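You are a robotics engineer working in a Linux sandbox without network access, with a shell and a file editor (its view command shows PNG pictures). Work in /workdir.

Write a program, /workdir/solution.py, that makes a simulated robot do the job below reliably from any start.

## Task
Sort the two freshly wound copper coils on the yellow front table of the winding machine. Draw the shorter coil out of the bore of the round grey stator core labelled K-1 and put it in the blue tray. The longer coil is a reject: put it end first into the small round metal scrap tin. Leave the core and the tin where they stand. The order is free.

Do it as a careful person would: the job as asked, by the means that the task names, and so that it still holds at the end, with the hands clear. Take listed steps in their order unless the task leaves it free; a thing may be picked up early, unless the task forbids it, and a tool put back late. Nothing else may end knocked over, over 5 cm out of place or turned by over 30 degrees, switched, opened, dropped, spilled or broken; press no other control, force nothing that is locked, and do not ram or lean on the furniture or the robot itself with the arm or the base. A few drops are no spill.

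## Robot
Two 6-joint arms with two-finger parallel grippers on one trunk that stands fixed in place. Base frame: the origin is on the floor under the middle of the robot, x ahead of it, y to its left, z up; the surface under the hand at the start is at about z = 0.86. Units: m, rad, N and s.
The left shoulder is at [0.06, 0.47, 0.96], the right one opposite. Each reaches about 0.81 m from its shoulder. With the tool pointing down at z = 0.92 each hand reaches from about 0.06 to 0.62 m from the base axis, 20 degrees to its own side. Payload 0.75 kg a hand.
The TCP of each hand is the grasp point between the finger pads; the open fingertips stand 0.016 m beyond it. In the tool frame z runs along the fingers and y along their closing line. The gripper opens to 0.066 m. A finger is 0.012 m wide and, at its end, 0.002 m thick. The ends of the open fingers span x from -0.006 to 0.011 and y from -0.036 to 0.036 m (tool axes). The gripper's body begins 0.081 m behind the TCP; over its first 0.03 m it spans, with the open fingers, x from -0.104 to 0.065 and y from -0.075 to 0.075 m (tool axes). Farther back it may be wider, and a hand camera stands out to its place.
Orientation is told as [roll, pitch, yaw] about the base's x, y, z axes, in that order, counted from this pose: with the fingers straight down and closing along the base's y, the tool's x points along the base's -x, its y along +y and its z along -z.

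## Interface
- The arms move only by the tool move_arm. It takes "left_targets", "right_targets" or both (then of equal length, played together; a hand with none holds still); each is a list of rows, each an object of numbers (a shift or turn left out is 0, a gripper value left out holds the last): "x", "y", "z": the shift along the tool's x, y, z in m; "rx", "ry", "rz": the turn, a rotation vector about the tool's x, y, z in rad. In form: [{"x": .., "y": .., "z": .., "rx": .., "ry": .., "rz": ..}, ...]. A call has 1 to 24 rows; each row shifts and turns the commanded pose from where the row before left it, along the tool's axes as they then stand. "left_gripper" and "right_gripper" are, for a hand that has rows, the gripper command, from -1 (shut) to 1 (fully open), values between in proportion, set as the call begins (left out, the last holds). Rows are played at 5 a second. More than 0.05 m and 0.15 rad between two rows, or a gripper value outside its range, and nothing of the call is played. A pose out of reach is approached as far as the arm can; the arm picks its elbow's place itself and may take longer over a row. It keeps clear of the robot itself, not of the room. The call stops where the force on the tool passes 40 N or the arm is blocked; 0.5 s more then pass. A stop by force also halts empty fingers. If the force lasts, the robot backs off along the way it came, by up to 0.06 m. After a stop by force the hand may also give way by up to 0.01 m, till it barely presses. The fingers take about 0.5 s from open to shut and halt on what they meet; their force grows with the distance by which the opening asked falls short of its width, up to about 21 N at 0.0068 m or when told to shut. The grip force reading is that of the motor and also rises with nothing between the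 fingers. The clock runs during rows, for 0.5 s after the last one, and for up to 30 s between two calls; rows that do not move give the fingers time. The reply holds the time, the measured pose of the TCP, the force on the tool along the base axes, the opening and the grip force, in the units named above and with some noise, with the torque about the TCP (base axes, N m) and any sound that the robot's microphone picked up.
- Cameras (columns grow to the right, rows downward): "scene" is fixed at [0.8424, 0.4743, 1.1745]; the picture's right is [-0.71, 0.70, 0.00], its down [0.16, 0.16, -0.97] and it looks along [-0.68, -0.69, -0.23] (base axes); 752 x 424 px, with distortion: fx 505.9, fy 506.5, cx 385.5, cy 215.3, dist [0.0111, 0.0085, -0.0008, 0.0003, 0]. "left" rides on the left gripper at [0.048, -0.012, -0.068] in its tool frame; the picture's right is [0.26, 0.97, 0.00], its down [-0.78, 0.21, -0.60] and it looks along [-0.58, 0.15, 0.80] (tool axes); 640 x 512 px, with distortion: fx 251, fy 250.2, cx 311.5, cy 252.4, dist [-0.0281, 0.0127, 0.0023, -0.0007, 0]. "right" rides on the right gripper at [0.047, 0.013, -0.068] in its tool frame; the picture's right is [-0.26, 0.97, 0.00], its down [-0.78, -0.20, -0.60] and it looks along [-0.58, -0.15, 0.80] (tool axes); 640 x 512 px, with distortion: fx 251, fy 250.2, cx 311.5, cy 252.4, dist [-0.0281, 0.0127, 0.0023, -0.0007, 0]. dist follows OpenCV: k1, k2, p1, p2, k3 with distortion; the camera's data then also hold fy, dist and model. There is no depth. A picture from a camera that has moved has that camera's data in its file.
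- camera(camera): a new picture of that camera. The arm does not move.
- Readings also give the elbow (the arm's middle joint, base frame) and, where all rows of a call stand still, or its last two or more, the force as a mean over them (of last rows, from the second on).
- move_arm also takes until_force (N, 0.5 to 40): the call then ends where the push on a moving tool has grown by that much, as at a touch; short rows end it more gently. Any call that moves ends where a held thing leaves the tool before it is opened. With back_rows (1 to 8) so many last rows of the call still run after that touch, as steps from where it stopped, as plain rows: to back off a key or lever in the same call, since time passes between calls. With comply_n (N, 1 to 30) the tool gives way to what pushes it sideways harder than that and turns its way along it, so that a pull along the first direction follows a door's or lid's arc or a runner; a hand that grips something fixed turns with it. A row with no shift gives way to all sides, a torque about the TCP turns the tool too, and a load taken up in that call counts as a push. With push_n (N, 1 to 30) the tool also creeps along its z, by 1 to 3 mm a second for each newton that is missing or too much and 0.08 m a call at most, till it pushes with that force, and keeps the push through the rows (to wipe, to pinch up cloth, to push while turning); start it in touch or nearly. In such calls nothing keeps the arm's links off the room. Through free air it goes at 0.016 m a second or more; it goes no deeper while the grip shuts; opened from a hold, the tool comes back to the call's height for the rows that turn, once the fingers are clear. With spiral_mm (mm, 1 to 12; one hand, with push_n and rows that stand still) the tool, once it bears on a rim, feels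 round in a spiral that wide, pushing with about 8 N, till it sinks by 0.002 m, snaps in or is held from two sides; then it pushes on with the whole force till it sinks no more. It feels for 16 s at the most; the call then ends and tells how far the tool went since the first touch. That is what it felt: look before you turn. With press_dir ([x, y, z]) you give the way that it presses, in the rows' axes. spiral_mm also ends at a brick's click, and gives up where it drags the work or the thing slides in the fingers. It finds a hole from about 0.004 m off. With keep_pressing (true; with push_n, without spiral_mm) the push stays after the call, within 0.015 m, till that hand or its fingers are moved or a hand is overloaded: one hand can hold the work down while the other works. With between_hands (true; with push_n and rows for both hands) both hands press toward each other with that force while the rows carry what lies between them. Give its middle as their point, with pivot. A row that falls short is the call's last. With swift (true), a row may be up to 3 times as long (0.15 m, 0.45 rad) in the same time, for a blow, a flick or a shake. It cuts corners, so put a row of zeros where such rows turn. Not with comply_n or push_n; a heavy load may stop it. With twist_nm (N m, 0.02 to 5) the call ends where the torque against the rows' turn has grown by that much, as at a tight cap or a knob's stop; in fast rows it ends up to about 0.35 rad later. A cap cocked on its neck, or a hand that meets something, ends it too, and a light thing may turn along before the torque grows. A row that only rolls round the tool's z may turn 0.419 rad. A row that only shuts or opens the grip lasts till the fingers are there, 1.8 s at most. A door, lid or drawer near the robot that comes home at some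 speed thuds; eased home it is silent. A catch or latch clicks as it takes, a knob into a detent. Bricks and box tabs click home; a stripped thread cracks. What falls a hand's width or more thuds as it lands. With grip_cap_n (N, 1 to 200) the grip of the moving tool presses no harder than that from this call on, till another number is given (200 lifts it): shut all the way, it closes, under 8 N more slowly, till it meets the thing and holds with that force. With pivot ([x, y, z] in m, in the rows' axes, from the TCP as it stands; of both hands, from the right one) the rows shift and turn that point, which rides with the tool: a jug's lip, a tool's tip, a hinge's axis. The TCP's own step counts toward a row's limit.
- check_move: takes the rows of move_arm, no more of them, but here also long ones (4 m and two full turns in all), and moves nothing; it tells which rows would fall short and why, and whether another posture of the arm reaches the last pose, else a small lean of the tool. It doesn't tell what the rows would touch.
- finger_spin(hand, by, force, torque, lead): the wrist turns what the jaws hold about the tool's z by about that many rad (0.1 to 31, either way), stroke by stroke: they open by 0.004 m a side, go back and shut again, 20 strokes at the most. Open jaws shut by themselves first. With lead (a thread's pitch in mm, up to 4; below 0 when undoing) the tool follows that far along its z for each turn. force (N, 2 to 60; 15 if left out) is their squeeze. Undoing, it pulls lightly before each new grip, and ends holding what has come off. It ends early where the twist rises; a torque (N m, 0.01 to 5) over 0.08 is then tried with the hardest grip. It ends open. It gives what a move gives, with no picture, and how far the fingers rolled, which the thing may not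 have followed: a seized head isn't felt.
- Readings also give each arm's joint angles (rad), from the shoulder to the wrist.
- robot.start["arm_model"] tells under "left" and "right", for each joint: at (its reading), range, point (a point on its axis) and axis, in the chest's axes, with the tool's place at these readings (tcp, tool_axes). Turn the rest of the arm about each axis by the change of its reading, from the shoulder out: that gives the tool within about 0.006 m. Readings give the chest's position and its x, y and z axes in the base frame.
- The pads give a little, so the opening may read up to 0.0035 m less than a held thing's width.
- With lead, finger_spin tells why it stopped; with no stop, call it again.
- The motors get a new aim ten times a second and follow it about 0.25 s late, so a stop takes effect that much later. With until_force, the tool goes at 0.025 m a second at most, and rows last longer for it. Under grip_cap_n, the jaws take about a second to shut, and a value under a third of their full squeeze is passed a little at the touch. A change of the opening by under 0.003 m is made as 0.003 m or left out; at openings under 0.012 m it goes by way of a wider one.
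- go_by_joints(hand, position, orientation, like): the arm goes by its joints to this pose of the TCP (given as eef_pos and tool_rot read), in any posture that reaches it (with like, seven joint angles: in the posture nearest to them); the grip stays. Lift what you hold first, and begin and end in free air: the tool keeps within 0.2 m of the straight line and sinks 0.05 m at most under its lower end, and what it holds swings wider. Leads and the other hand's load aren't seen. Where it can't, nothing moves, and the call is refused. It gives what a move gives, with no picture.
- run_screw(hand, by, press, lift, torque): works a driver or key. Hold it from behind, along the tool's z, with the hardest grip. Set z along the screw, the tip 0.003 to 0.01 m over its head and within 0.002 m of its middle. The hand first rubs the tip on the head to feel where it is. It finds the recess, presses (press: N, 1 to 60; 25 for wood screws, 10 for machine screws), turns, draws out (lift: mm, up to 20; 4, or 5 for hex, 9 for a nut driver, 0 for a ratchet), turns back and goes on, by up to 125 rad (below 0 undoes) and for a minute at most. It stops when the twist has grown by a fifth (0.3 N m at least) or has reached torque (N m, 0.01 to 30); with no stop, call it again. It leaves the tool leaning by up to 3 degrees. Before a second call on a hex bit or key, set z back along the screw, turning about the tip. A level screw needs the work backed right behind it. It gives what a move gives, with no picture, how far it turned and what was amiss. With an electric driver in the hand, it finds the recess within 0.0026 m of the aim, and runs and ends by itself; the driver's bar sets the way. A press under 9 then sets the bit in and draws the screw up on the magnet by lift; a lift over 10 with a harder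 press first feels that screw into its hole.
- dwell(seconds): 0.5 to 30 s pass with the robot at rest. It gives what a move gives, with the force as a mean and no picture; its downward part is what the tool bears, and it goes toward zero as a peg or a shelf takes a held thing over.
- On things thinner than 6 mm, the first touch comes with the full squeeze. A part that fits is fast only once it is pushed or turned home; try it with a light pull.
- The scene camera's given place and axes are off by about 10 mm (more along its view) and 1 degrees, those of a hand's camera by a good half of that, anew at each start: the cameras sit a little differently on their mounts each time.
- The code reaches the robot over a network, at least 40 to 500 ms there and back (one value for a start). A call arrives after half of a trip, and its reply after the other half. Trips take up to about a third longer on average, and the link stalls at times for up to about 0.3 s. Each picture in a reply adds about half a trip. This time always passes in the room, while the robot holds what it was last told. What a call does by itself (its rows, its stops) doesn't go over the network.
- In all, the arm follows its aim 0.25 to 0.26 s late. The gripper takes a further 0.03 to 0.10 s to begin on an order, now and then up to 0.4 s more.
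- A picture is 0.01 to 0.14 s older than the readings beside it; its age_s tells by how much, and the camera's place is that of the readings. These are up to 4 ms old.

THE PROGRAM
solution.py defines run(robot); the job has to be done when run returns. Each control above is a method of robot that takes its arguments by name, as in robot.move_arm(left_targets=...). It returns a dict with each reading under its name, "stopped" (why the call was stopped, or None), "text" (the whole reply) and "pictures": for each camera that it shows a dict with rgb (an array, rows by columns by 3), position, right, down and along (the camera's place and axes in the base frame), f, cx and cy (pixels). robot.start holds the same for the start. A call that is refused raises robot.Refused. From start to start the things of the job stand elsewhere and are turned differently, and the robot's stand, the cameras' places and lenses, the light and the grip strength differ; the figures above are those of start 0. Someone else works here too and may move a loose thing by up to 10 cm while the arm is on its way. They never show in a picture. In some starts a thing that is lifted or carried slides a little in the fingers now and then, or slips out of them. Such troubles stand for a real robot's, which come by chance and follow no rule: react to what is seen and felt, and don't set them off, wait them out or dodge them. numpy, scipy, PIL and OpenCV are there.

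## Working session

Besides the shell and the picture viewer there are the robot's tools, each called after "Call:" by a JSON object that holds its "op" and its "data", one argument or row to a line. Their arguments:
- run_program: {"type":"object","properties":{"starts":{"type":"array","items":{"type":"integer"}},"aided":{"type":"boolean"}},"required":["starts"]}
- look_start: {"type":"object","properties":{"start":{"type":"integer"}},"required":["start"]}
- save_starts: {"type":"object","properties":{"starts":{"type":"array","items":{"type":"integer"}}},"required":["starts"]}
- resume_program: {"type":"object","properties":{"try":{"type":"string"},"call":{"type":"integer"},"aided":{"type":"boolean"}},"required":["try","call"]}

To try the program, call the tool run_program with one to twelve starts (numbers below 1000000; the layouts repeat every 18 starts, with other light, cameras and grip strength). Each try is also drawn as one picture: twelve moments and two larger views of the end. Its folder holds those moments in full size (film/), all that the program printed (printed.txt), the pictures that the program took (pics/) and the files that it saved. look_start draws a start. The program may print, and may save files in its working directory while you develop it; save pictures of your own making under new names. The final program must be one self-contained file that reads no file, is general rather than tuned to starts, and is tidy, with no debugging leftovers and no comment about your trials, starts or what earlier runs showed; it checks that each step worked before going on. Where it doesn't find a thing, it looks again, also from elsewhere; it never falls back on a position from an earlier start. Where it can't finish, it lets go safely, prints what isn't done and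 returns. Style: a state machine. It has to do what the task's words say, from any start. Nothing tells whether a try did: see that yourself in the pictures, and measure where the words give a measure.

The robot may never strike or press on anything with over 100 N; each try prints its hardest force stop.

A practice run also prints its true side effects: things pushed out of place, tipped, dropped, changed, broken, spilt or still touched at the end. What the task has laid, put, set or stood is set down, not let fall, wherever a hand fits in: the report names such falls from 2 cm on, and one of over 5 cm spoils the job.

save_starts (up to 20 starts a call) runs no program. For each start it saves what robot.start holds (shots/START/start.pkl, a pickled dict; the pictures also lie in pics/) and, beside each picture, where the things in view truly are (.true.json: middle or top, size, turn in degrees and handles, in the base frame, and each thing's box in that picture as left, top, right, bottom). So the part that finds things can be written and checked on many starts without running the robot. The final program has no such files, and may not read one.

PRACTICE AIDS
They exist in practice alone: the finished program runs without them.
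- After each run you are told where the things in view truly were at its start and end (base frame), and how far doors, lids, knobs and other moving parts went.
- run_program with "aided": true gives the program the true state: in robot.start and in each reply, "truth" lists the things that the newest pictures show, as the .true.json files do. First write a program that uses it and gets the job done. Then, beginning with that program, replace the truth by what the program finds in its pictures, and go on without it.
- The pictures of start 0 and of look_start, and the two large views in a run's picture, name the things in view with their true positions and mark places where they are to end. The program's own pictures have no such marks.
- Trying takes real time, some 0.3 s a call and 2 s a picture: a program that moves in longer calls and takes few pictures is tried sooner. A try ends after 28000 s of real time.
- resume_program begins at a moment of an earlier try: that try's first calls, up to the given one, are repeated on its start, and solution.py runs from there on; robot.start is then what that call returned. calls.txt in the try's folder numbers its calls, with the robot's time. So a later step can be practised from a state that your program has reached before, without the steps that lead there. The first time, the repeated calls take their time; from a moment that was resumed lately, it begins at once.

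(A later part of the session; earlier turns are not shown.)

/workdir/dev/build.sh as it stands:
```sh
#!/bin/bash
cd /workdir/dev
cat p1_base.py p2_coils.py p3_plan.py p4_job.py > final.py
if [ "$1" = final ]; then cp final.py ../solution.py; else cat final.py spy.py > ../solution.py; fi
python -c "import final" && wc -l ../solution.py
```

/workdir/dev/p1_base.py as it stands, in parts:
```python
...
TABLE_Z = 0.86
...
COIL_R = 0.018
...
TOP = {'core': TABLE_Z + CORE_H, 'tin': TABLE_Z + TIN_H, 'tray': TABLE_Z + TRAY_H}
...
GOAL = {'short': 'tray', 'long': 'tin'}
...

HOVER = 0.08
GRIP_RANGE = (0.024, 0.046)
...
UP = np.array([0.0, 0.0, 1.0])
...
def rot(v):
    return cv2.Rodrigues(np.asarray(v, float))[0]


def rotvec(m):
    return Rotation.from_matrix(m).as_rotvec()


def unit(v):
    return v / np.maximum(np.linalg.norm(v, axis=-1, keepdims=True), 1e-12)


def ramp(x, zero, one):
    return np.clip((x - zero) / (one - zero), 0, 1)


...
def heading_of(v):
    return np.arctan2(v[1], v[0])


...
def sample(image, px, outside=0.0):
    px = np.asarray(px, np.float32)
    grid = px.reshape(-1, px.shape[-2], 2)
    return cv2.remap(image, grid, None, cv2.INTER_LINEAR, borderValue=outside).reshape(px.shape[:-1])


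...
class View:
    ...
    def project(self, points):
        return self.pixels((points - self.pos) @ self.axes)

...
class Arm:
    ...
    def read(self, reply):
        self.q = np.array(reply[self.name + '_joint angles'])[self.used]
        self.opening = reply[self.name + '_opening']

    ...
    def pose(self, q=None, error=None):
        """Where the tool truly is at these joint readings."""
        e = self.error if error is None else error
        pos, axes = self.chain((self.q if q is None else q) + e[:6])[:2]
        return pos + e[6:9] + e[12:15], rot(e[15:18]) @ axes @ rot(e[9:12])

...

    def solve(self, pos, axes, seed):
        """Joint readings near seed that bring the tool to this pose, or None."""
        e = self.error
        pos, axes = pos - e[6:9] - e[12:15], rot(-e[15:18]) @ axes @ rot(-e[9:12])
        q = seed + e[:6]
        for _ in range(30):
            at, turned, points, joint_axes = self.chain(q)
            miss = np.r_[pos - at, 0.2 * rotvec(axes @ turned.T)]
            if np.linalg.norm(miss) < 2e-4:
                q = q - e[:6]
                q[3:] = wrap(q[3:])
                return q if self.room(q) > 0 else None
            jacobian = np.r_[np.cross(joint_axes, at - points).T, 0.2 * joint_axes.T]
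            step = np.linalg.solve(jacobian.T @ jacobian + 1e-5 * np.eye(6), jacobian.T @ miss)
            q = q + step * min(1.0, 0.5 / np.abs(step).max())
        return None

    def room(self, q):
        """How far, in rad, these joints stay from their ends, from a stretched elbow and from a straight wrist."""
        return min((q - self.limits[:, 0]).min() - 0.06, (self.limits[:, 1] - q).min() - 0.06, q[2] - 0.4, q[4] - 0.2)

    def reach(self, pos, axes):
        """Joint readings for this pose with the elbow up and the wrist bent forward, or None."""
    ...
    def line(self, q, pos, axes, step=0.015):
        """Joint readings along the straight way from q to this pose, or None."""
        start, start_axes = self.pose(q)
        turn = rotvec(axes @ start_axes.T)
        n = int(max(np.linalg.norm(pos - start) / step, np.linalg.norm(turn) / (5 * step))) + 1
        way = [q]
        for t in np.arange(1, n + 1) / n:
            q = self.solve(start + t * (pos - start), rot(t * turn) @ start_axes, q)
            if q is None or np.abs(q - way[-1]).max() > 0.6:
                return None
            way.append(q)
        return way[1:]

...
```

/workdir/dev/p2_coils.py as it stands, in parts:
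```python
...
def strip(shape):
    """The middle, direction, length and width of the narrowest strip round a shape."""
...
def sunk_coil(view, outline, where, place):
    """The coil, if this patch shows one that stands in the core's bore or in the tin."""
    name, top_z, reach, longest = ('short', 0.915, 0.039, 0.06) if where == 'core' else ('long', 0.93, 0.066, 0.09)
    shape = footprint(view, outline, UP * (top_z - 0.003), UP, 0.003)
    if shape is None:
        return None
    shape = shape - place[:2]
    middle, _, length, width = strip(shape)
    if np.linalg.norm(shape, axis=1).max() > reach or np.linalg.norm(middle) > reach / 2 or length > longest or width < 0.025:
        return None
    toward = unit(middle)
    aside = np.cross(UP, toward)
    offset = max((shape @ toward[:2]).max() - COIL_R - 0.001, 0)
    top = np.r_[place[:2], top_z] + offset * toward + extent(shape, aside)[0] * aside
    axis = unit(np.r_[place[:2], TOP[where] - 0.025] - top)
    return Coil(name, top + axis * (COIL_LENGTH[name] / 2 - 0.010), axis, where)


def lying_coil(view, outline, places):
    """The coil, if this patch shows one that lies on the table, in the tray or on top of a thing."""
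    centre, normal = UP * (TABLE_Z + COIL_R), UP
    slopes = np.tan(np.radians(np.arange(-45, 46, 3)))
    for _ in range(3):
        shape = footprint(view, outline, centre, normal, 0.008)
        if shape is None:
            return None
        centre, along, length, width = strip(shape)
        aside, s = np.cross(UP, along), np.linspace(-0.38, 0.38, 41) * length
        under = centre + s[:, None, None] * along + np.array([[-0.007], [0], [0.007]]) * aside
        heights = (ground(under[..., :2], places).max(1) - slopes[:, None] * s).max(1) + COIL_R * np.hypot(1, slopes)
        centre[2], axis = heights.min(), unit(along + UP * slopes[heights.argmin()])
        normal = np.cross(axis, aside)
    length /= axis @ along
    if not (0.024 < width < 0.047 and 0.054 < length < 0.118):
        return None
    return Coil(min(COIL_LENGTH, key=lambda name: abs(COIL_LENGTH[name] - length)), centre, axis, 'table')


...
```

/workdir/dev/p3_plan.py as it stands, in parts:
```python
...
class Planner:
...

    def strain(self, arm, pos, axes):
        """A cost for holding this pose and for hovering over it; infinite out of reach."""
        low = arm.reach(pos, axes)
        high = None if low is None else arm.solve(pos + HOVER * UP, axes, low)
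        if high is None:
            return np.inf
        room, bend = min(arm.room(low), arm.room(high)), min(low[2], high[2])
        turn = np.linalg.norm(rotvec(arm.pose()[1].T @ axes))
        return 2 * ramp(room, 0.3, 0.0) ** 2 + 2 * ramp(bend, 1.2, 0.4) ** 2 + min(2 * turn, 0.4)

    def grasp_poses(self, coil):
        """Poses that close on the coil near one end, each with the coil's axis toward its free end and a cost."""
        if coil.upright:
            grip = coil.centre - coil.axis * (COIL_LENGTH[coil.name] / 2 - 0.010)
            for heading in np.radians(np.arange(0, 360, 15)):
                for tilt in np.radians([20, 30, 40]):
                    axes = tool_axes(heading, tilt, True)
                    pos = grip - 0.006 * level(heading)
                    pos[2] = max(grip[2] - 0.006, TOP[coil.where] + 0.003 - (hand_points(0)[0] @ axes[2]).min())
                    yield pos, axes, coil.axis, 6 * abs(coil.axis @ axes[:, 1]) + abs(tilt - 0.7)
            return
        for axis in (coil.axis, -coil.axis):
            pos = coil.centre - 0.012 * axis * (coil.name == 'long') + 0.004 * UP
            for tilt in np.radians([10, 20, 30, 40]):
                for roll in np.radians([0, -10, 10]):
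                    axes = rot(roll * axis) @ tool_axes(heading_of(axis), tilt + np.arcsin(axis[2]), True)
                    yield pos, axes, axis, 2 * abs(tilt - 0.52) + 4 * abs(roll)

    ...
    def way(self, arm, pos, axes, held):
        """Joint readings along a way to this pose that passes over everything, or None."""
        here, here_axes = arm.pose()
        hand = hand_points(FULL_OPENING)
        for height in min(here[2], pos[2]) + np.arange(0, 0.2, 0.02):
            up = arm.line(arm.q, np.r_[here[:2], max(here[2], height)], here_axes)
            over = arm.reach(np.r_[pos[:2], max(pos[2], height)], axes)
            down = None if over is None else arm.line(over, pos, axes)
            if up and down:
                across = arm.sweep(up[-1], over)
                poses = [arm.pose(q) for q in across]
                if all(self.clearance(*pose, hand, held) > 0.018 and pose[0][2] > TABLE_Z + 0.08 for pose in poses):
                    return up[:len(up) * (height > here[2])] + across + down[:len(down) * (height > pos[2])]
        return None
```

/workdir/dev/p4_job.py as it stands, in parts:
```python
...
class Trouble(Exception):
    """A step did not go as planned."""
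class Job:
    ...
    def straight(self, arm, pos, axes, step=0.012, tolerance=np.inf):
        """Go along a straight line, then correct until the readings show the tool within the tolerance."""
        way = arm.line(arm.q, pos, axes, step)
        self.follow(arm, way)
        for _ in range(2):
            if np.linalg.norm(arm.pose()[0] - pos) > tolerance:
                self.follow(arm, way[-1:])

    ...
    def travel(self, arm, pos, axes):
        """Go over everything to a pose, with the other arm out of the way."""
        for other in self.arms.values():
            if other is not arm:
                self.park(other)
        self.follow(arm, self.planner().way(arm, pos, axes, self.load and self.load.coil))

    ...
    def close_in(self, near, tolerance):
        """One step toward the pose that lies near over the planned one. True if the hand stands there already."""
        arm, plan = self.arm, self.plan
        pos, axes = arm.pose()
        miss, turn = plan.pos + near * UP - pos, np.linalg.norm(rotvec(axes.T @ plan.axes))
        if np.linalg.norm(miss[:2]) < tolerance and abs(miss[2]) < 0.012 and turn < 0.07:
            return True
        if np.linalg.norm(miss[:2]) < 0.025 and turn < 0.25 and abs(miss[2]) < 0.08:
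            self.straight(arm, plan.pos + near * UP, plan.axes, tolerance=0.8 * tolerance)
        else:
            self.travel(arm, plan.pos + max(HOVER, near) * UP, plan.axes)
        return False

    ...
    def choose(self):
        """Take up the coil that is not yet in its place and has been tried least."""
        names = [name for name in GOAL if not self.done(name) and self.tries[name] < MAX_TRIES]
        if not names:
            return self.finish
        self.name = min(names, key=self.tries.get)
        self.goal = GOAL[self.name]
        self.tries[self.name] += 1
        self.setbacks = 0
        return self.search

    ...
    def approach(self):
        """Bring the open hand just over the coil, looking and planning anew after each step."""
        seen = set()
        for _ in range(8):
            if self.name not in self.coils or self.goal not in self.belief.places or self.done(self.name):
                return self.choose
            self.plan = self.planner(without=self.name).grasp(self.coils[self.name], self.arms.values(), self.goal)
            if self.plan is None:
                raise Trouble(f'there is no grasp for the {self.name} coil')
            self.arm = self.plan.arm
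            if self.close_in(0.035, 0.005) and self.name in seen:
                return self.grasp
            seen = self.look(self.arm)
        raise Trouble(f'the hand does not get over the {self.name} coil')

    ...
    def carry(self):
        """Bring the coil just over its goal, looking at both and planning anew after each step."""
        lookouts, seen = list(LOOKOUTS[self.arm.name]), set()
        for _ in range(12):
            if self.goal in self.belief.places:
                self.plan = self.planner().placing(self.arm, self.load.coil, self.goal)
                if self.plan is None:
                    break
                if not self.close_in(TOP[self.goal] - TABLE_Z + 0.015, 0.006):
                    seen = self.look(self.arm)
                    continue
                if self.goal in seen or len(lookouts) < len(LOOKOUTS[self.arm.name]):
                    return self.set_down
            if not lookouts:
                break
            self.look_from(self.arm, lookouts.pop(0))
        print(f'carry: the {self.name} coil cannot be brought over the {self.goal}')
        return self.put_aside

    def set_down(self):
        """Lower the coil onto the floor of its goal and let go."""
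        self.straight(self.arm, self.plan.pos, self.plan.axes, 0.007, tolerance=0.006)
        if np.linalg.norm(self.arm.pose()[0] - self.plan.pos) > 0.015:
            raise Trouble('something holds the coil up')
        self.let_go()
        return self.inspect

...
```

```bash
cd /workdir/dev; python - <<'EOF'
def sub(f,pairs):
    s=open(f).read()
    for a,b in pairs:
        assert s.count(a)==1,(f,a,s.count(a))
        s=s.replace(a,b)
    open(f,'w').write(s)
sub('p2_coils.py',[
('''    middle, _, length, width = strip(shape)
    if np.linalg.norm(shape''','''    middle, along, length, width = strip(shape)
    if np.linalg.norm(shape'''),
('''    toward = unit(middle)
    aside = np.cross(UP, toward)
    offset = max((shape @ toward[:2]).max() - COIL_R - 0.001, 0)
''','''    toward = unit(middle) if np.linalg.norm(middle) > 0.005 else along * np.copysign(1, along @ middle)
    aside = np.cross(UP, toward)
    offset = max((shape @ toward[:2]).max() - COIL_R - 0.001, 0.004)
'''),
('''    if not (0.024 < width < 0.047 and 0.054 < length < 0.118):
        return None
''','''    around = view.project(centre + np.outer([1, 1, -1, -1], axis) * length / 4 + np.outer([1, -1, 1, -1], aside) * 0.03)
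    on_table = sample(np.maximum(view.yellow, view.blue), around).sum() > 0.9 or centre[2] > TOP['tray']
    if not (on_table and 0.024 < width < 0.054 and 0.044 < length < 0.118):
        return None
'''),
])
sub('p3_plan.py',[
('''        turn = np.linalg.norm(rotvec(arm.pose()[1].T @ axes))
        return 2 * ramp(room, 0.3, 0.0) ** 2 + 2 * ramp(bend, 1.2, 0.4) ** 2 + min(2 * turn, 0.4)
''','''        return 2 * ramp(room, 0.3, 0.0) ** 2 + 2 * ramp(bend, 1.2, 0.4) ** 2
'''),
('''    def strain(self, arm, pos, axes):
''','''    def detour(self, arm, pos, axes):
        """A cost for leaving the present pose; it makes a hand that hovers over its aim keep to its plan."""
        here, here_axes = arm.pose()
        return min(8 * np.linalg.norm(here[:2] - pos[:2]) + 2 * np.linalg.norm(rotvec(here_axes.T @ axes)), 1.5) \\
            if self.hovering(pos) else 0.0

    def strain(self, arm, pos, axes):
'''),
])
s=open('p3_plan.py').read()
a=s.index("    def detour");b=s.index("    def strain")
s=s[:a]+s[b:]
s=s.replace('''        """A cost for holding this pose and for hovering over it; infinite out of reach."""''','''        """A cost for this pose, infinite out of reach. It is lower for a hand that already hovers over it."""''')
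s=s.replace('''        return 2 * ramp(room, 0.3, 0.0) ** 2 + 2 * ramp(bend, 1.2, 0.4) ** 2
''','''        here, here_axes = arm.pose()
        hovering = np.linalg.norm(here[:2] - pos[:2]) < 0.04 and here[2] - pos[2] < HOVER + 0.02
        turn = min(3 * np.linalg.norm(rotvec(here_axes.T @ axes)), 1.5) if hovering else 1.5
        return 2 * ramp(room, 0.3, 0.0) ** 2 + 2 * ramp(bend, 1.2, 0.4) ** 2 + turn
''')
s=s.replace("yield pos, axes, coil.axis, 6 * abs(coil.axis @ axes[:, 1]) + abs(tilt - 0.7)","yield pos, axes, coil.axis, 2 * abs(np.sin(heading - heading_of(coil.axis))) + abs(tilt - 0.7)")
open('p3_plan.py','w').write(s)
sub('p1_base.py',[
('''    def solve(self, pos, axes, seed):
        """Joint readings near seed that bring the tool to this pose, or None."""''','''    def solve(self, pos, axes, seed, least_room=0.0):
        """Joint readings near seed that bring the tool to this pose, or None."""'''),
("return q if self.room(q) > 0 else None","return q if self.room(q) > least_room else None"),
("            q = self.solve(start + t * (pos - start), rot(t * turn) @ start_axes, q)\n","            q = self.solve(start + t * (pos - start), rot(t * turn) @ start_axes, q, min(self.room(way[0]), 0) - 0.03)\n"),
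("HOVER = 0.08","HOVER = 0.075"),
])
sub('p4_job.py',[
('''        """Take up the coil that is not yet in its place and has been tried least."""
''','''        """Take up the first coil that is not yet in its place."""
'''),
('''        self.name = min(names, key=self.tries.get)
        self.goal = GOAL[self.name]
''','''        self.name, self.goal = names[0], GOAL[names[0]]
'''),
("self.travel(arm, plan.pos + max(HOVER, near) * UP, plan.axes)","self.travel(arm, plan.pos + HOVER * UP, plan.axes)"),
("        for _ in range(8):\n            if self.name not in","        for tolerance in np.linspace(0.0045, 0.009, 8):\n            if self.name not in"),
("self.close_in(0.035, 0.005)","self.close_in(0.035, tolerance)"),
("        for _ in range(12):\n","        for tolerance in np.linspace(0.006, 0.012, 12):\n"),
("self.close_in(TOP[self.goal] - TABLE_Z + 0.015, 0.006)","self.close_in(HOVER, tolerance * (2 if self.goal == 'tray' else 1))"),
('''        """Lower the coil onto the floor of its goal and let go."""
        self.straight(self.arm, self.plan.pos, self.plan.axes, 0.007, tolerance=0.006)
        if np.linalg.norm(self.arm.pose()[0] - self.plan.pos) > 0.015:
            raise Trouble('something holds the coil up')
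''','''        """Lower the coil onto the floor of its goal and let go. A stop a little early is a touchdown, too."""
        try:
            self.straight(self.arm, self.plan.pos, self.plan.axes, 0.007)
        except Trouble as trouble:
            print(f'set_down: {trouble}')
        miss = self.arm.pose()[0] - self.plan.pos
        if np.linalg.norm(miss[:2]) > 0.015 or miss[2] > 0.025:
            raise Trouble(f'the {self.name} coil has not come down in the {self.goal}')
'''),
])
EOF
./build.sh; python t_replay.py 007_start7 | cut -c1-120 | awk 'NR%2==1' | head -30
```

```text
1220 ../solution.py
007_start7 finger fit [np.float64(1.0), np.float64(0.97)]
  8 searc core tin[-4. -2.] tray
  13 appro core tin short:core[-1.  0. -2.]
  23 searc core tin tray short:core[ 2. -5. -7.]
  28 appro long:table[-1.  1.  2.]
  36 lift tin held [ 5. 11.] 60 true [ 6. 11.] 60
  43 carry tin held [ 4. 14.] 59 true [ 5. 15.] 42
  53 searc core tin short:core[-1.  2. -8.]
  59 appro core short:core[ 3.  1. -8.]
  65 appro core tin short:core[ 2. -0. -8.]
  71 appro core short:core[ 2.  0. -8.]
  77 appro core tin tray short:core[ 2.  0. -8.]
  84 appro core short:core[ 2.  0. -8.]
  90 appro core tin short:core[ 3. -0. -8.]
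  94 appro core tin short:core[ 3.  0. -8.]
  100 lift tin held [-13.  22.] -50 true [-9. 14.] 10
  105 carry held [-13.  22.] -50 true [-10.  16.] -13
  110 carry tray held [-9. 29.] -20 true [-10.  16.] -21
  119 inspe core tin tray short:tray[ 2. -3. -6.]
```

Call:
{"op": "run_program", "data": {
  "starts": [7,1,10,11,12,13,14,15],
  "aided": true
}}

```text
start 7: the program ran to its end; ended at 206 s after 62 calls; force stops 0; side effects: none; picture: runs/008_start7/film.png
truly, at the start (base frame, m): short copper coil middle [0.417, 0.02, 0.892], turned -90.0 degrees; coil tray top [0.566, 0.077, 0.863], turned -91.0 degrees; tall copper coil middle [0.44, -0.229, 0.876], turned -90.0 degrees; scrap tin middle [0.539, -0.149, 0.887], turned -93.0 degrees; bare stator core middle [0.42, 0.02, 0.88], turned -90.0 degrees; coil tray middle [0.566, 0.077, 0.874], turned -89.0 degrees; start button middle [0.612, -0.385, 0.925], slid to -0.0 (shut 0.0, open 0.005)
truly, at the end (base frame, m): short copper coil middle [0.562, 0.072, 0.882], turned 10.0 degrees; coil tray top [0.566, 0.077, 0.863], turned -91.0 degrees; tall copper coil middle [0.537, -0.144, 0.898], turned -170.0 degrees; scrap tin middle [0.539, -0.148, 0.887], turned -93.0 degrees; bare stator core middle [0.42, 0.019, 0.88], turned -90.0 degrees; start button middle [0.612, -0.385, 0.925], slid to -0.0 (shut 0.0, open 0.005)
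truly, parts that move: start button slides from 0 (shut) to 5 (open) mm: -0 at the start, -0 to -0 on the way, -0 at the end; station dial turns from 0 (shut) to 150 (open) degrees: 0 at the start, 0 to 0 on the way, 0 at the end; turns dial turns from 0 (shut) to 120 (open) degrees: 60 at the start, 60 to 60 on the way, 60 at the end; index button slides from 0 (shut) to 5 (open) mm: -0 at the start, -0 to -0 on the way, -0 at the end; forms switch turns from 0 (shut) to 90 (open) degrees: 0 at the start, 0 to 0 on the way, 0 at the end

start 1: the program ran to its end; ended at 201 s after 60 calls; force stops 0; side effects: none; picture: runs/008_start1/film.png
truly, at the start (base frame, m): short copper coil middle [0.367, 0.07, 0.892], turned -90.0 degrees; coil tray top [0.52, 0.1, 0.863], turned -92.0 degrees; tall copper coil middle [0.39, -0.179, 0.876], turned -90.0 degrees; scrap tin middle [0.524, -0.098, 0.887], turned -151.0 degrees; bare stator core middle [0.37, 0.07, 0.88], turned -90.0 degrees; coil tray middle [0.52, 0.1, 0.874], turned -90.0 degrees; start button middle [0.562, -0.335, 0.925], slid to -0.0 (shut 0.0, open 0.005); station dial middle [0.622, -0.332, 0.926], turned to 0.0 degrees (shut 0.0, open 150.0)
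truly, at the end (base frame, m): short copper coil middle [0.522, 0.106, 0.882], turned 2.0 degrees; coil tray top [0.52, 0.1, 0.863], turned -92.0 degrees; tall copper coil middle [0.525, -0.093, 0.898], turned 180.0 degrees; scrap tin middle [0.524, -0.098, 0.887], turned -151.0 degrees; bare stator core middle [0.371, 0.068, 0.88], turned -90.0 degrees; station dial middle [0.622, -0.332, 0.926], turned to 0.0 degrees (shut 0.0, open 150.0); turns dial middle [0.622, -0.407, 0.926], turned to 60.0 degrees (shut 0.0, open 120.0); coil tray middle [0.52, 0.1, 0.874], turned -90.0 degrees; forms switch middle [0.622, -0.482, 0.926], turned to 0.0 degrees (shut 0.0, open 90.0)
truly, parts that move: start button slides from 0 (shut) to 5 (open) mm: -0 at the start, -0 to -0 on the way, -0 at the end; station dial turns from 0 (shut) to 150 (open) degrees: 0 at the start, 0 to 0 on the way, 0 at the end; turns dial turns from 0 (shut) to 120 (open) degrees: 60 at the start, 60 to 60 on the way, 60 at the end; air valve turns from 0 (shut) to 90 (open) degrees: 90 at the start, 90 to 90 on the way, 90 at the end; forms switch turns from 0 (shut) to 90 (open) degrees: 0 at the start, 0 to 0 on the way, 0 at the end; emergency stop slides from 0 (shut) to 9 (open) mm: 0 at the start, 0 to 0 on the way, 0 at the end; index button slides from 0 (shut) to 5 (open) mm: -0 at the start, -0 to -0 on the way, -0 at the end

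start 10: the program ran to its end; ended at 188 s after 54 calls; force stops 0; side effects: none; picture: runs/008_start10/film.png
truly, at the start (base frame, m): short copper coil middle [0.367, 0.02, 0.892], turned -90.0 degrees; coil tray top [0.52, 0.05, 0.863], turned -92.0 degrees; tall copper coil middle [0.39, -0.229, 0.876], turned -90.0 degrees; scrap tin middle [0.375, -0.107, 0.887], turned -23.0 degrees; bare stator core middle [0.37, 0.02, 0.88], turned -90.0 degrees; coil tray middle [0.52, 0.05, 0.874], turned -90.0 degrees; start button middle [0.562, -0.385, 0.925], slid to -0.0 (shut 0.0, open 0.005); station dial middle [0.622, -0.382, 0.926], turned to 0.0 degrees (shut 0.0, open 150.0)
truly, at the end (base frame, m): short copper coil middle [0.522, 0.039, 0.882], turned 21.0 degrees; coil tray top [0.52, 0.05, 0.863], turned -92.0 degrees; tall copper coil middle [0.376, -0.103, 0.898], turned -180.0 degrees; scrap tin middle [0.375, -0.107, 0.887], turned -22.0 degrees; bare stator core middle [0.37, 0.02, 0.88], turned -90.0 degrees; coil tray middle [0.52, 0.05, 0.874], turned -90.0 degrees; sponge middle [0.63, 0.25, 0.876]
truly, parts that move: start button slides from 0 (shut) to 5 (open) mm: -0 at the start, -0 to -0 on the way, -0 at the end; station dial turns from 0 (shut) to 150 (open) degrees: 0 at the start, 0 to 0 on the way, 0 at the end; turns dial turns from 0 (shut) to 120 (open) degrees: 60 at the start, 60 to 60 on the way, 60 at the end; index button slides from 0 (shut) to 5 (open) mm: -0 at the start, -0 to -0 on the way, -0 at the end; reset button slides from 0 (shut) to 5 (open) mm: -0 at the start, -0 to -0 on the way, -0 at the end

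start 11: the program ran to its end; ended at 187 s after 60 calls; force stops 0; side effects: none; picture: runs/008_start11/film.png
truly, at the start (base frame, m): short copper coil middle [0.367, 0.07, 0.892], turned -90.0 degrees; coil tray top [0.524, 0.094, 0.863], turned 75.0 degrees; tall copper coil middle [0.39, -0.179, 0.876], turned -90.0 degrees; scrap tin middle [0.362, -0.057, 0.887], turned -115.0 degrees; bare stator core middle [0.37, 0.07, 0.88], turned -90.0 degrees; coil tray middle [0.524, 0.094, 0.874], turned 77.0 degrees; start button middle [0.562, -0.335, 0.925], slid to -0.0 (shut 0.0, open 0.005)
truly, at the end (base frame, m): short copper coil middle [0.525, 0.089, 0.882], turned 2.0 degrees; coil tray top [0.524, 0.094, 0.863], turned 75.0 degrees; tall copper coil middle [0.363, -0.053, 0.898], turned 164.0 degrees; scrap tin middle [0.362, -0.057, 0.887], turned -115.0 degrees; bare stator core middle [0.37, 0.07, 0.88], turned -90.0 degrees; air valve middle [0.294, -0.44, 0.675], turned to 90.0 degrees (shut 0.0, open 90.0); coil tray middle [0.524, 0.094, 0.874], turned 77.0 degrees; sponge middle [0.63, 0.3, 0.876]
truly, parts that move: start button slides from 0 (shut) to 5 (open) mm: -0 at the start, -0 to -0 on the way, -0 at the end; station dial turns from 0 (shut) to 150 (open) degrees: 0 at the start, 0 to 0 on the way, 0 at the end; reset button slides from 0 (shut) to 5 (open) mm: -0 at the start, -0 to -0 on the way, -0 at the end; air valve turns from 0 (shut) to 90 (open) degrees: 90 at the start, 90 to 90 on the way, 90 at the end; index button slides from 0 (shut) to 5 (open) mm: -0 at the start, -0 to -0 on the way, -0 at the end; turns dial turns from 0 (shut) to 120 (open) degrees: 60 at the start, 60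 to 60 on the way, 60 at the end; forms switch turns from 0 (shut) to 90 (open) degrees: 0 at the start, 0 to 0 on the way, 0 at the end

start 12: the program ran to its end; ended at 184 s after 61 calls; force stops 0; side effects: none; picture: runs/008_start12/film.png
truly, at the start (base frame, m): short copper coil middle [0.317, 0.07, 0.892], turned -90.0 degrees; coil tray top [0.47, 0.1, 0.863], turned -92.0 degrees; tall copper coil middle [0.34, -0.179, 0.876], turned -90.0 degrees; scrap tin middle [0.353, -0.079, 0.887], turned -63.0 degrees; bare stator core middle [0.32, 0.07, 0.88], turned -90.0 degrees; coil tray middle [0.47, 0.1, 0.874], turned -90.0 degrees; start button middle [0.512, -0.335, 0.925], slid to -0.0 (shut 0.0, open 0.005); station dial middle [0.572, -0.332, 0.926], turned to 0.0 degrees (shut 0.0, open 150.0); index button middle [0.512, -0.41, 0.925], slid to -0.0 (shut 0.0, open 0.005); sponge middle [0.58, 0.3, 0.876]
truly, at the end (base frame, m): short copper coil middle [0.466, 0.089, 0.882], turned -22.0 degrees; coil tray top [0.47, 0.1, 0.863], turned -92.0 degrees; tall copper coil middle [0.357, -0.075, 0.898], turned 144.0 degrees; scrap tin middle [0.353, -0.079, 0.887], turned -63.0 degrees; start button middle [0.512, -0.335, 0.925], slid to -0.0 (shut 0.0, open 0.005); index button middle [0.512, -0.41, 0.925], slid to -0.0 (shut 0.0, open 0.005); bare stator core middle [0.32, 0.07, 0.88], turned -90.0 degrees; reset button middle [0.512, -0.485, 0.925], slid to -0.0 (shut 0.0, open 0.005); station dial middle [0.572, -0.332, 0.926], turned to 0.0 degrees (shut 0.0, open 150.0); turns dial middle [0.572, -0.407, 0.926], turned to 60.0 degrees (shut 0.0, open 120.0); coil tray middle [0.47, 0.1, 0.874], turned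 -90.0 degrees; sponge middle [0.58, 0.3, 0.876]; forms switch middle [0.572, -0.482, 0.926], turned to 0.0 degrees (shut 0.0, open 90.0)
truly, parts that move: start button slides from 0 (shut) to 5 (open) mm: -0 at the start, -0 to -0 on the way, -0 at the end; station dial turns from 0 (shut) to 150 (open) degrees: 0 at the start, 0 to 0 on the way, 0 at the end; index button slides from 0 (shut) to 5 (open) mm: -0 at the start, -0 to -0 on the way, -0 at the end; reset button slides from 0 (shut) to 5 (open) mm: -0 at the start, -0 to -0 on the way, -0 at the end; turns dial turns from 0 (shut) to 120 (open) degrees: 60 at the start, 60 to 60 on the way, 60 at the end; forms switch turns from 0 (shut) to 90 (open) degrees: 0 at the start, 0 to 0 on the way, 0 at the end; clamps switch turns from 0 (shut) to 90 (open) degrees: 0 at the start, 0 to 0 on the way, 0 at the end
lift: stopped in row 7 (right hand): the held thing left the tool; the commanded pose is now the measured one

start 13: the program ran to its end; ended at 166 s after 52 calls; force stops 0; side effects: none; picture: runs/008_start13/film.png
truly, at the start (base frame, m): short copper coil middle [0.367, 0.07, 0.892], turned -90.0 degrees; coil tray top [0.52, 0.107, 0.863], turned 93.0 degrees; tall copper coil middle [0.39, -0.179, 0.876], turned -90.0 degrees; scrap tin middle [0.508, -0.067, 0.887], turned 161.0 degrees; bare stator core middle [0.37, 0.07, 0.88], turned -90.0 degrees; coil tray middle [0.52, 0.107, 0.874], turned 95.0 degrees; start button middle [0.562, -0.335, 0.925], slid to -0.0 (shut 0.0, open 0.005)
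truly, at the end (base frame, m): short copper coil middle [0.52, 0.106, 0.882], turned 21.0 degrees; coil tray top [0.52, 0.107, 0.863], turned 93.0 degrees; tall copper coil middle [0.507, -0.063, 0.898], turned -175.0 degrees; scrap tin middle [0.508, -0.068, 0.887], turned 162.0 degrees; bare stator core middle [0.37, 0.07, 0.88], turned -90.0 degrees; start button middle [0.562, -0.335, 0.925], slid to -0.0 (shut 0.0, open 0.005); index button middle [0.562, -0.41, 0.925], slid to -0.0 (shut 0.0, open 0.005); reset button middle [0.562, -0.485, 0.925], slid to -0.0 (shut 0.0, open 0.005); station dial middle [0.622, -0.332, 0.926], turned to 0.0 degrees (shut 0.0, open 150.0); coil tray middle [0.52, 0.107, 0.874], turned 95.0 degrees; turns dial middle [0.622, -0.407, 0.926], turned to 60.0 degrees (shut 0.0, open 120.0); air valve middle [0.294, -0.44, 0.675], turned to 90.0 degrees (shut 0.0, open 90.0); sponge middle [0.63, 0.3, 0.876]; forms switch middle [0.622, -0.482, 0.926], turned to 0.0 degrees (shut 0.0, open 90.0)
truly, parts that move: start button slides from 0 (shut) to 5 (open) mm: -0 at the start, -0 to -0 on the way, -0 at the end; index button slides from 0 (shut) to 5 (open) mm: -0 at the start, -0 to -0 on the way, -0 at the end; station dial turns from 0 (shut) to 150 (open) degrees: 0 at the start, 0 to 0 on the way, 0 at the end; reset button slides from 0 (shut) to 5 (open) mm: -0 at the start, -0 to -0 on the way, -0 at the end; turns dial turns from 0 (shut) to 120 (open) degrees: 60 at the start, 60 to 60 on the way, 60 at the end; air valve turns from 0 (shut) to 90 (open) degrees: 90 at the start, 90 to 90 on the way, 90 at the end; forms switch turns from 0 (shut) to 90 (open) degrees: 0 at the start, 0 to 0 on the way, 0 at the end

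start 14: the program ran to its end; ended at 241 s after 80 calls; force stops 0; side effects: none; picture: runs/008_start14/film.png
truly, at the start (base frame, m): short copper coil middle [0.367, 0.07, 0.892], turned -90.0 degrees; coil tray top [0.52, 0.1, 0.863], turned -92.0 degrees; tall copper coil middle [0.39, -0.179, 0.876], turned -90.0 degrees; scrap tin middle [0.439, -0.093, 0.887], turned 106.0 degrees; bare stator core middle [0.37, 0.07, 0.88], turned -90.0 degrees; coil tray middle [0.52, 0.1, 0.874], turned -90.0 degrees; start button middle [0.562, -0.335, 0.925], slid to -0.0 (shut 0.0, open 0.005); index button middle [0.562, -0.41, 0.925], slid to -0.0 (shut 0.0, open 0.005); station dial middle [0.622, -0.332, 0.926], turned to 0.0 degrees (shut 0.0, open 150.0); turns dial middle [0.622, -0.407, 0.926], turned to 60.0 degrees (shut 0.0, open 120.0); reset button middle [0.562, -0.485, 0.925], slid to -0.0 (shut 0.0, open 0.005)
truly, at the end (base frame, m): short copper coil middle [0.522, 0.095, 0.88], turned -149.0 degrees; coil tray top [0.52, 0.1, 0.863], turned -92.0 degrees; tall copper coil middle [0.451, -0.105, 0.898], turned -167.0 degrees; scrap tin middle [0.453, -0.11, 0.887], turned 94.0 degrees; bare stator core middle [0.37, 0.07, 0.88], turned -90.0 degrees; start button middle [0.562, -0.335, 0.925], slid to -0.0 (shut 0.0, open 0.005); index button middle [0.562, -0.41, 0.925], slid to -0.0 (shut 0.0, open 0.005); reset button middle [0.562, -0.485, 0.925], slid to -0.0 (shut 0.0, open 0.005); station dial middle [0.622, -0.332, 0.926], turned to 0.0 degrees (shut 0.0, open 150.0); turns dial middle [0.622, -0.407, 0.926], turned to 60.0 degrees (shut 0.0, open 120.0); coil tray middle [0.52, 0.1, 0.874], turned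 -90.0 degrees; forms switch middle [0.622, -0.482, 0.926], turned to 0.0 degrees (shut 0.0, open 90.0); sponge middle [0.63, 0.3, 0.876]
truly, parts that move: start button slides from 0 (shut) to 5 (open) mm: -0 at the start, -0 to -0 on the way, -0 at the end; index button slides from 0 (shut) to 5 (open) mm: -0 at the start, -0 to -0 on the way, -0 at the end; station dial turns from 0 (shut) to 150 (open) degrees: 0 at the start, 0 to 0 on the way, 0 at the end; turns dial turns from 0 (shut) to 120 (open) degrees: 60 at the start, 60 to 60 on the way, 60 at the end; reset button slides from 0 (shut) to 5 (open) mm: -0 at the start, -0 to -0 on the way, -0 at the end; forms switch turns from 0 (shut) to 90 (open) degrees: 0 at the start, 0 to 0 on the way, 0 at the end; emergency stop slides from 0 (shut) to 9 (open) mm: 0 at the start, 0 to 0 on the way, 0 at the end; clamps switch turns from 0 (shut) to 90 (open) degrees: 0 at the start, 0 to 0 on the way, 0 at the end
carry: stopped in row 22 (left hand): the held thing left the tool; the commanded pose is now the measured one

start 15: the program ran to its end; ended at 156 s after 48 calls; force stops 0; side effects: none; picture: runs/008_start15/film.png
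truly, at the start (base frame, m): short copper coil middle [0.367, 0.12, 0.892], turned -90.0 degrees; coil tray top [0.52, 0.15, 0.863], turned -92.0 degrees; tall copper coil middle [0.39, -0.129, 0.876], turned -90.0 degrees; scrap tin middle [0.498, -0.111, 0.887], turned -94.0 degrees; bare stator core middle [0.37, 0.12, 0.88], turned -90.0 degrees; coil tray middle [0.52, 0.15, 0.874], turned -90.0 degrees; start button middle [0.562, -0.285, 0.925], slid to -0.0 (shut 0.0, open 0.005); index button middle [0.562, -0.36, 0.925], slid to -0.0 (shut 0.0, open 0.005); station dial middle [0.622, -0.282, 0.926], turned to 0.0 degrees (shut 0.0, open 150.0)
truly, at the end (base frame, m): short copper coil middle [0.518, 0.144, 0.882], turned -10.0 degrees; coil tray top [0.52, 0.15, 0.863], turned -92.0 degrees; tall copper coil middle [0.504, -0.111, 0.899], turned 153.0 degrees; scrap tin middle [0.498, -0.114, 0.887], turned -94.0 degrees; bare stator core middle [0.37, 0.12, 0.88], turned -90.0 degrees; index button middle [0.562, -0.36, 0.925], slid to -0.0 (shut 0.0, open 0.005); start button middle [0.562, -0.285, 0.925], slid to -0.0 (shut 0.0, open 0.005); reset button middle [0.562, -0.435, 0.925], slid to -0.0 (shut 0.0, open 0.005); coil tray middle [0.52, 0.15, 0.874], turned -90.0 degrees; turns dial middle [0.622, -0.357, 0.926], turned to 60.0 degrees (shut 0.0, open 120.0); station dial middle [0.622, -0.282, 0.926], turned to 0.0 degrees (shut 0.0, open 150.0); air valve middle [0.294, -0.39, 0.675], turned to 90.0 degrees (shut 0.0, open 90.0); emergency stop middle [0.56, -0.565, 0.949], slid to 0.0 (shut 0.0, open 0.009); forms switch middle [0.622, -0.432, 0.926], turned to 0.0 degrees (shut 0.0, open 90.0); sponge middle [0.63, 0.35, 0.876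]; wire spool middle [0.35, -0.715, 0.91], turned -50.0 degrees
truly, parts that move: start button slides from 0 (shut) to 5 (open) mm: -0 at the start, -0 to -0 on the way, -0 at the end; index button slides from 0 (shut) to 5 (open) mm: -0 at the start, -0 to -0 on the way, -0 at the end; station dial turns from 0 (shut) to 150 (open) degrees: 0 at the start, 0 to 0 on the way, 0 at the end; reset button slides from 0 (shut) to 5 (open) mm: -0 at the start, -0 to -0 on the way, -0 at the end; turns dial turns from 0 (shut) to 120 (open) degrees: 60 at the start, 60 to 60 on the way, 60 at the end; air valve turns from 0 (shut) to 90 (open) degrees: 90 at the start, 90 to 90 on the way, 90 at the end; emergency stop slides from 0 (shut) to 9 (open) mm: 0 at the start, 0 to 0 on the way, 0 at the end; forms switch turns from 0 (shut) to 90 (open) degrees: 0 at the start, 0 to 0 on the way, 0 at the end
```

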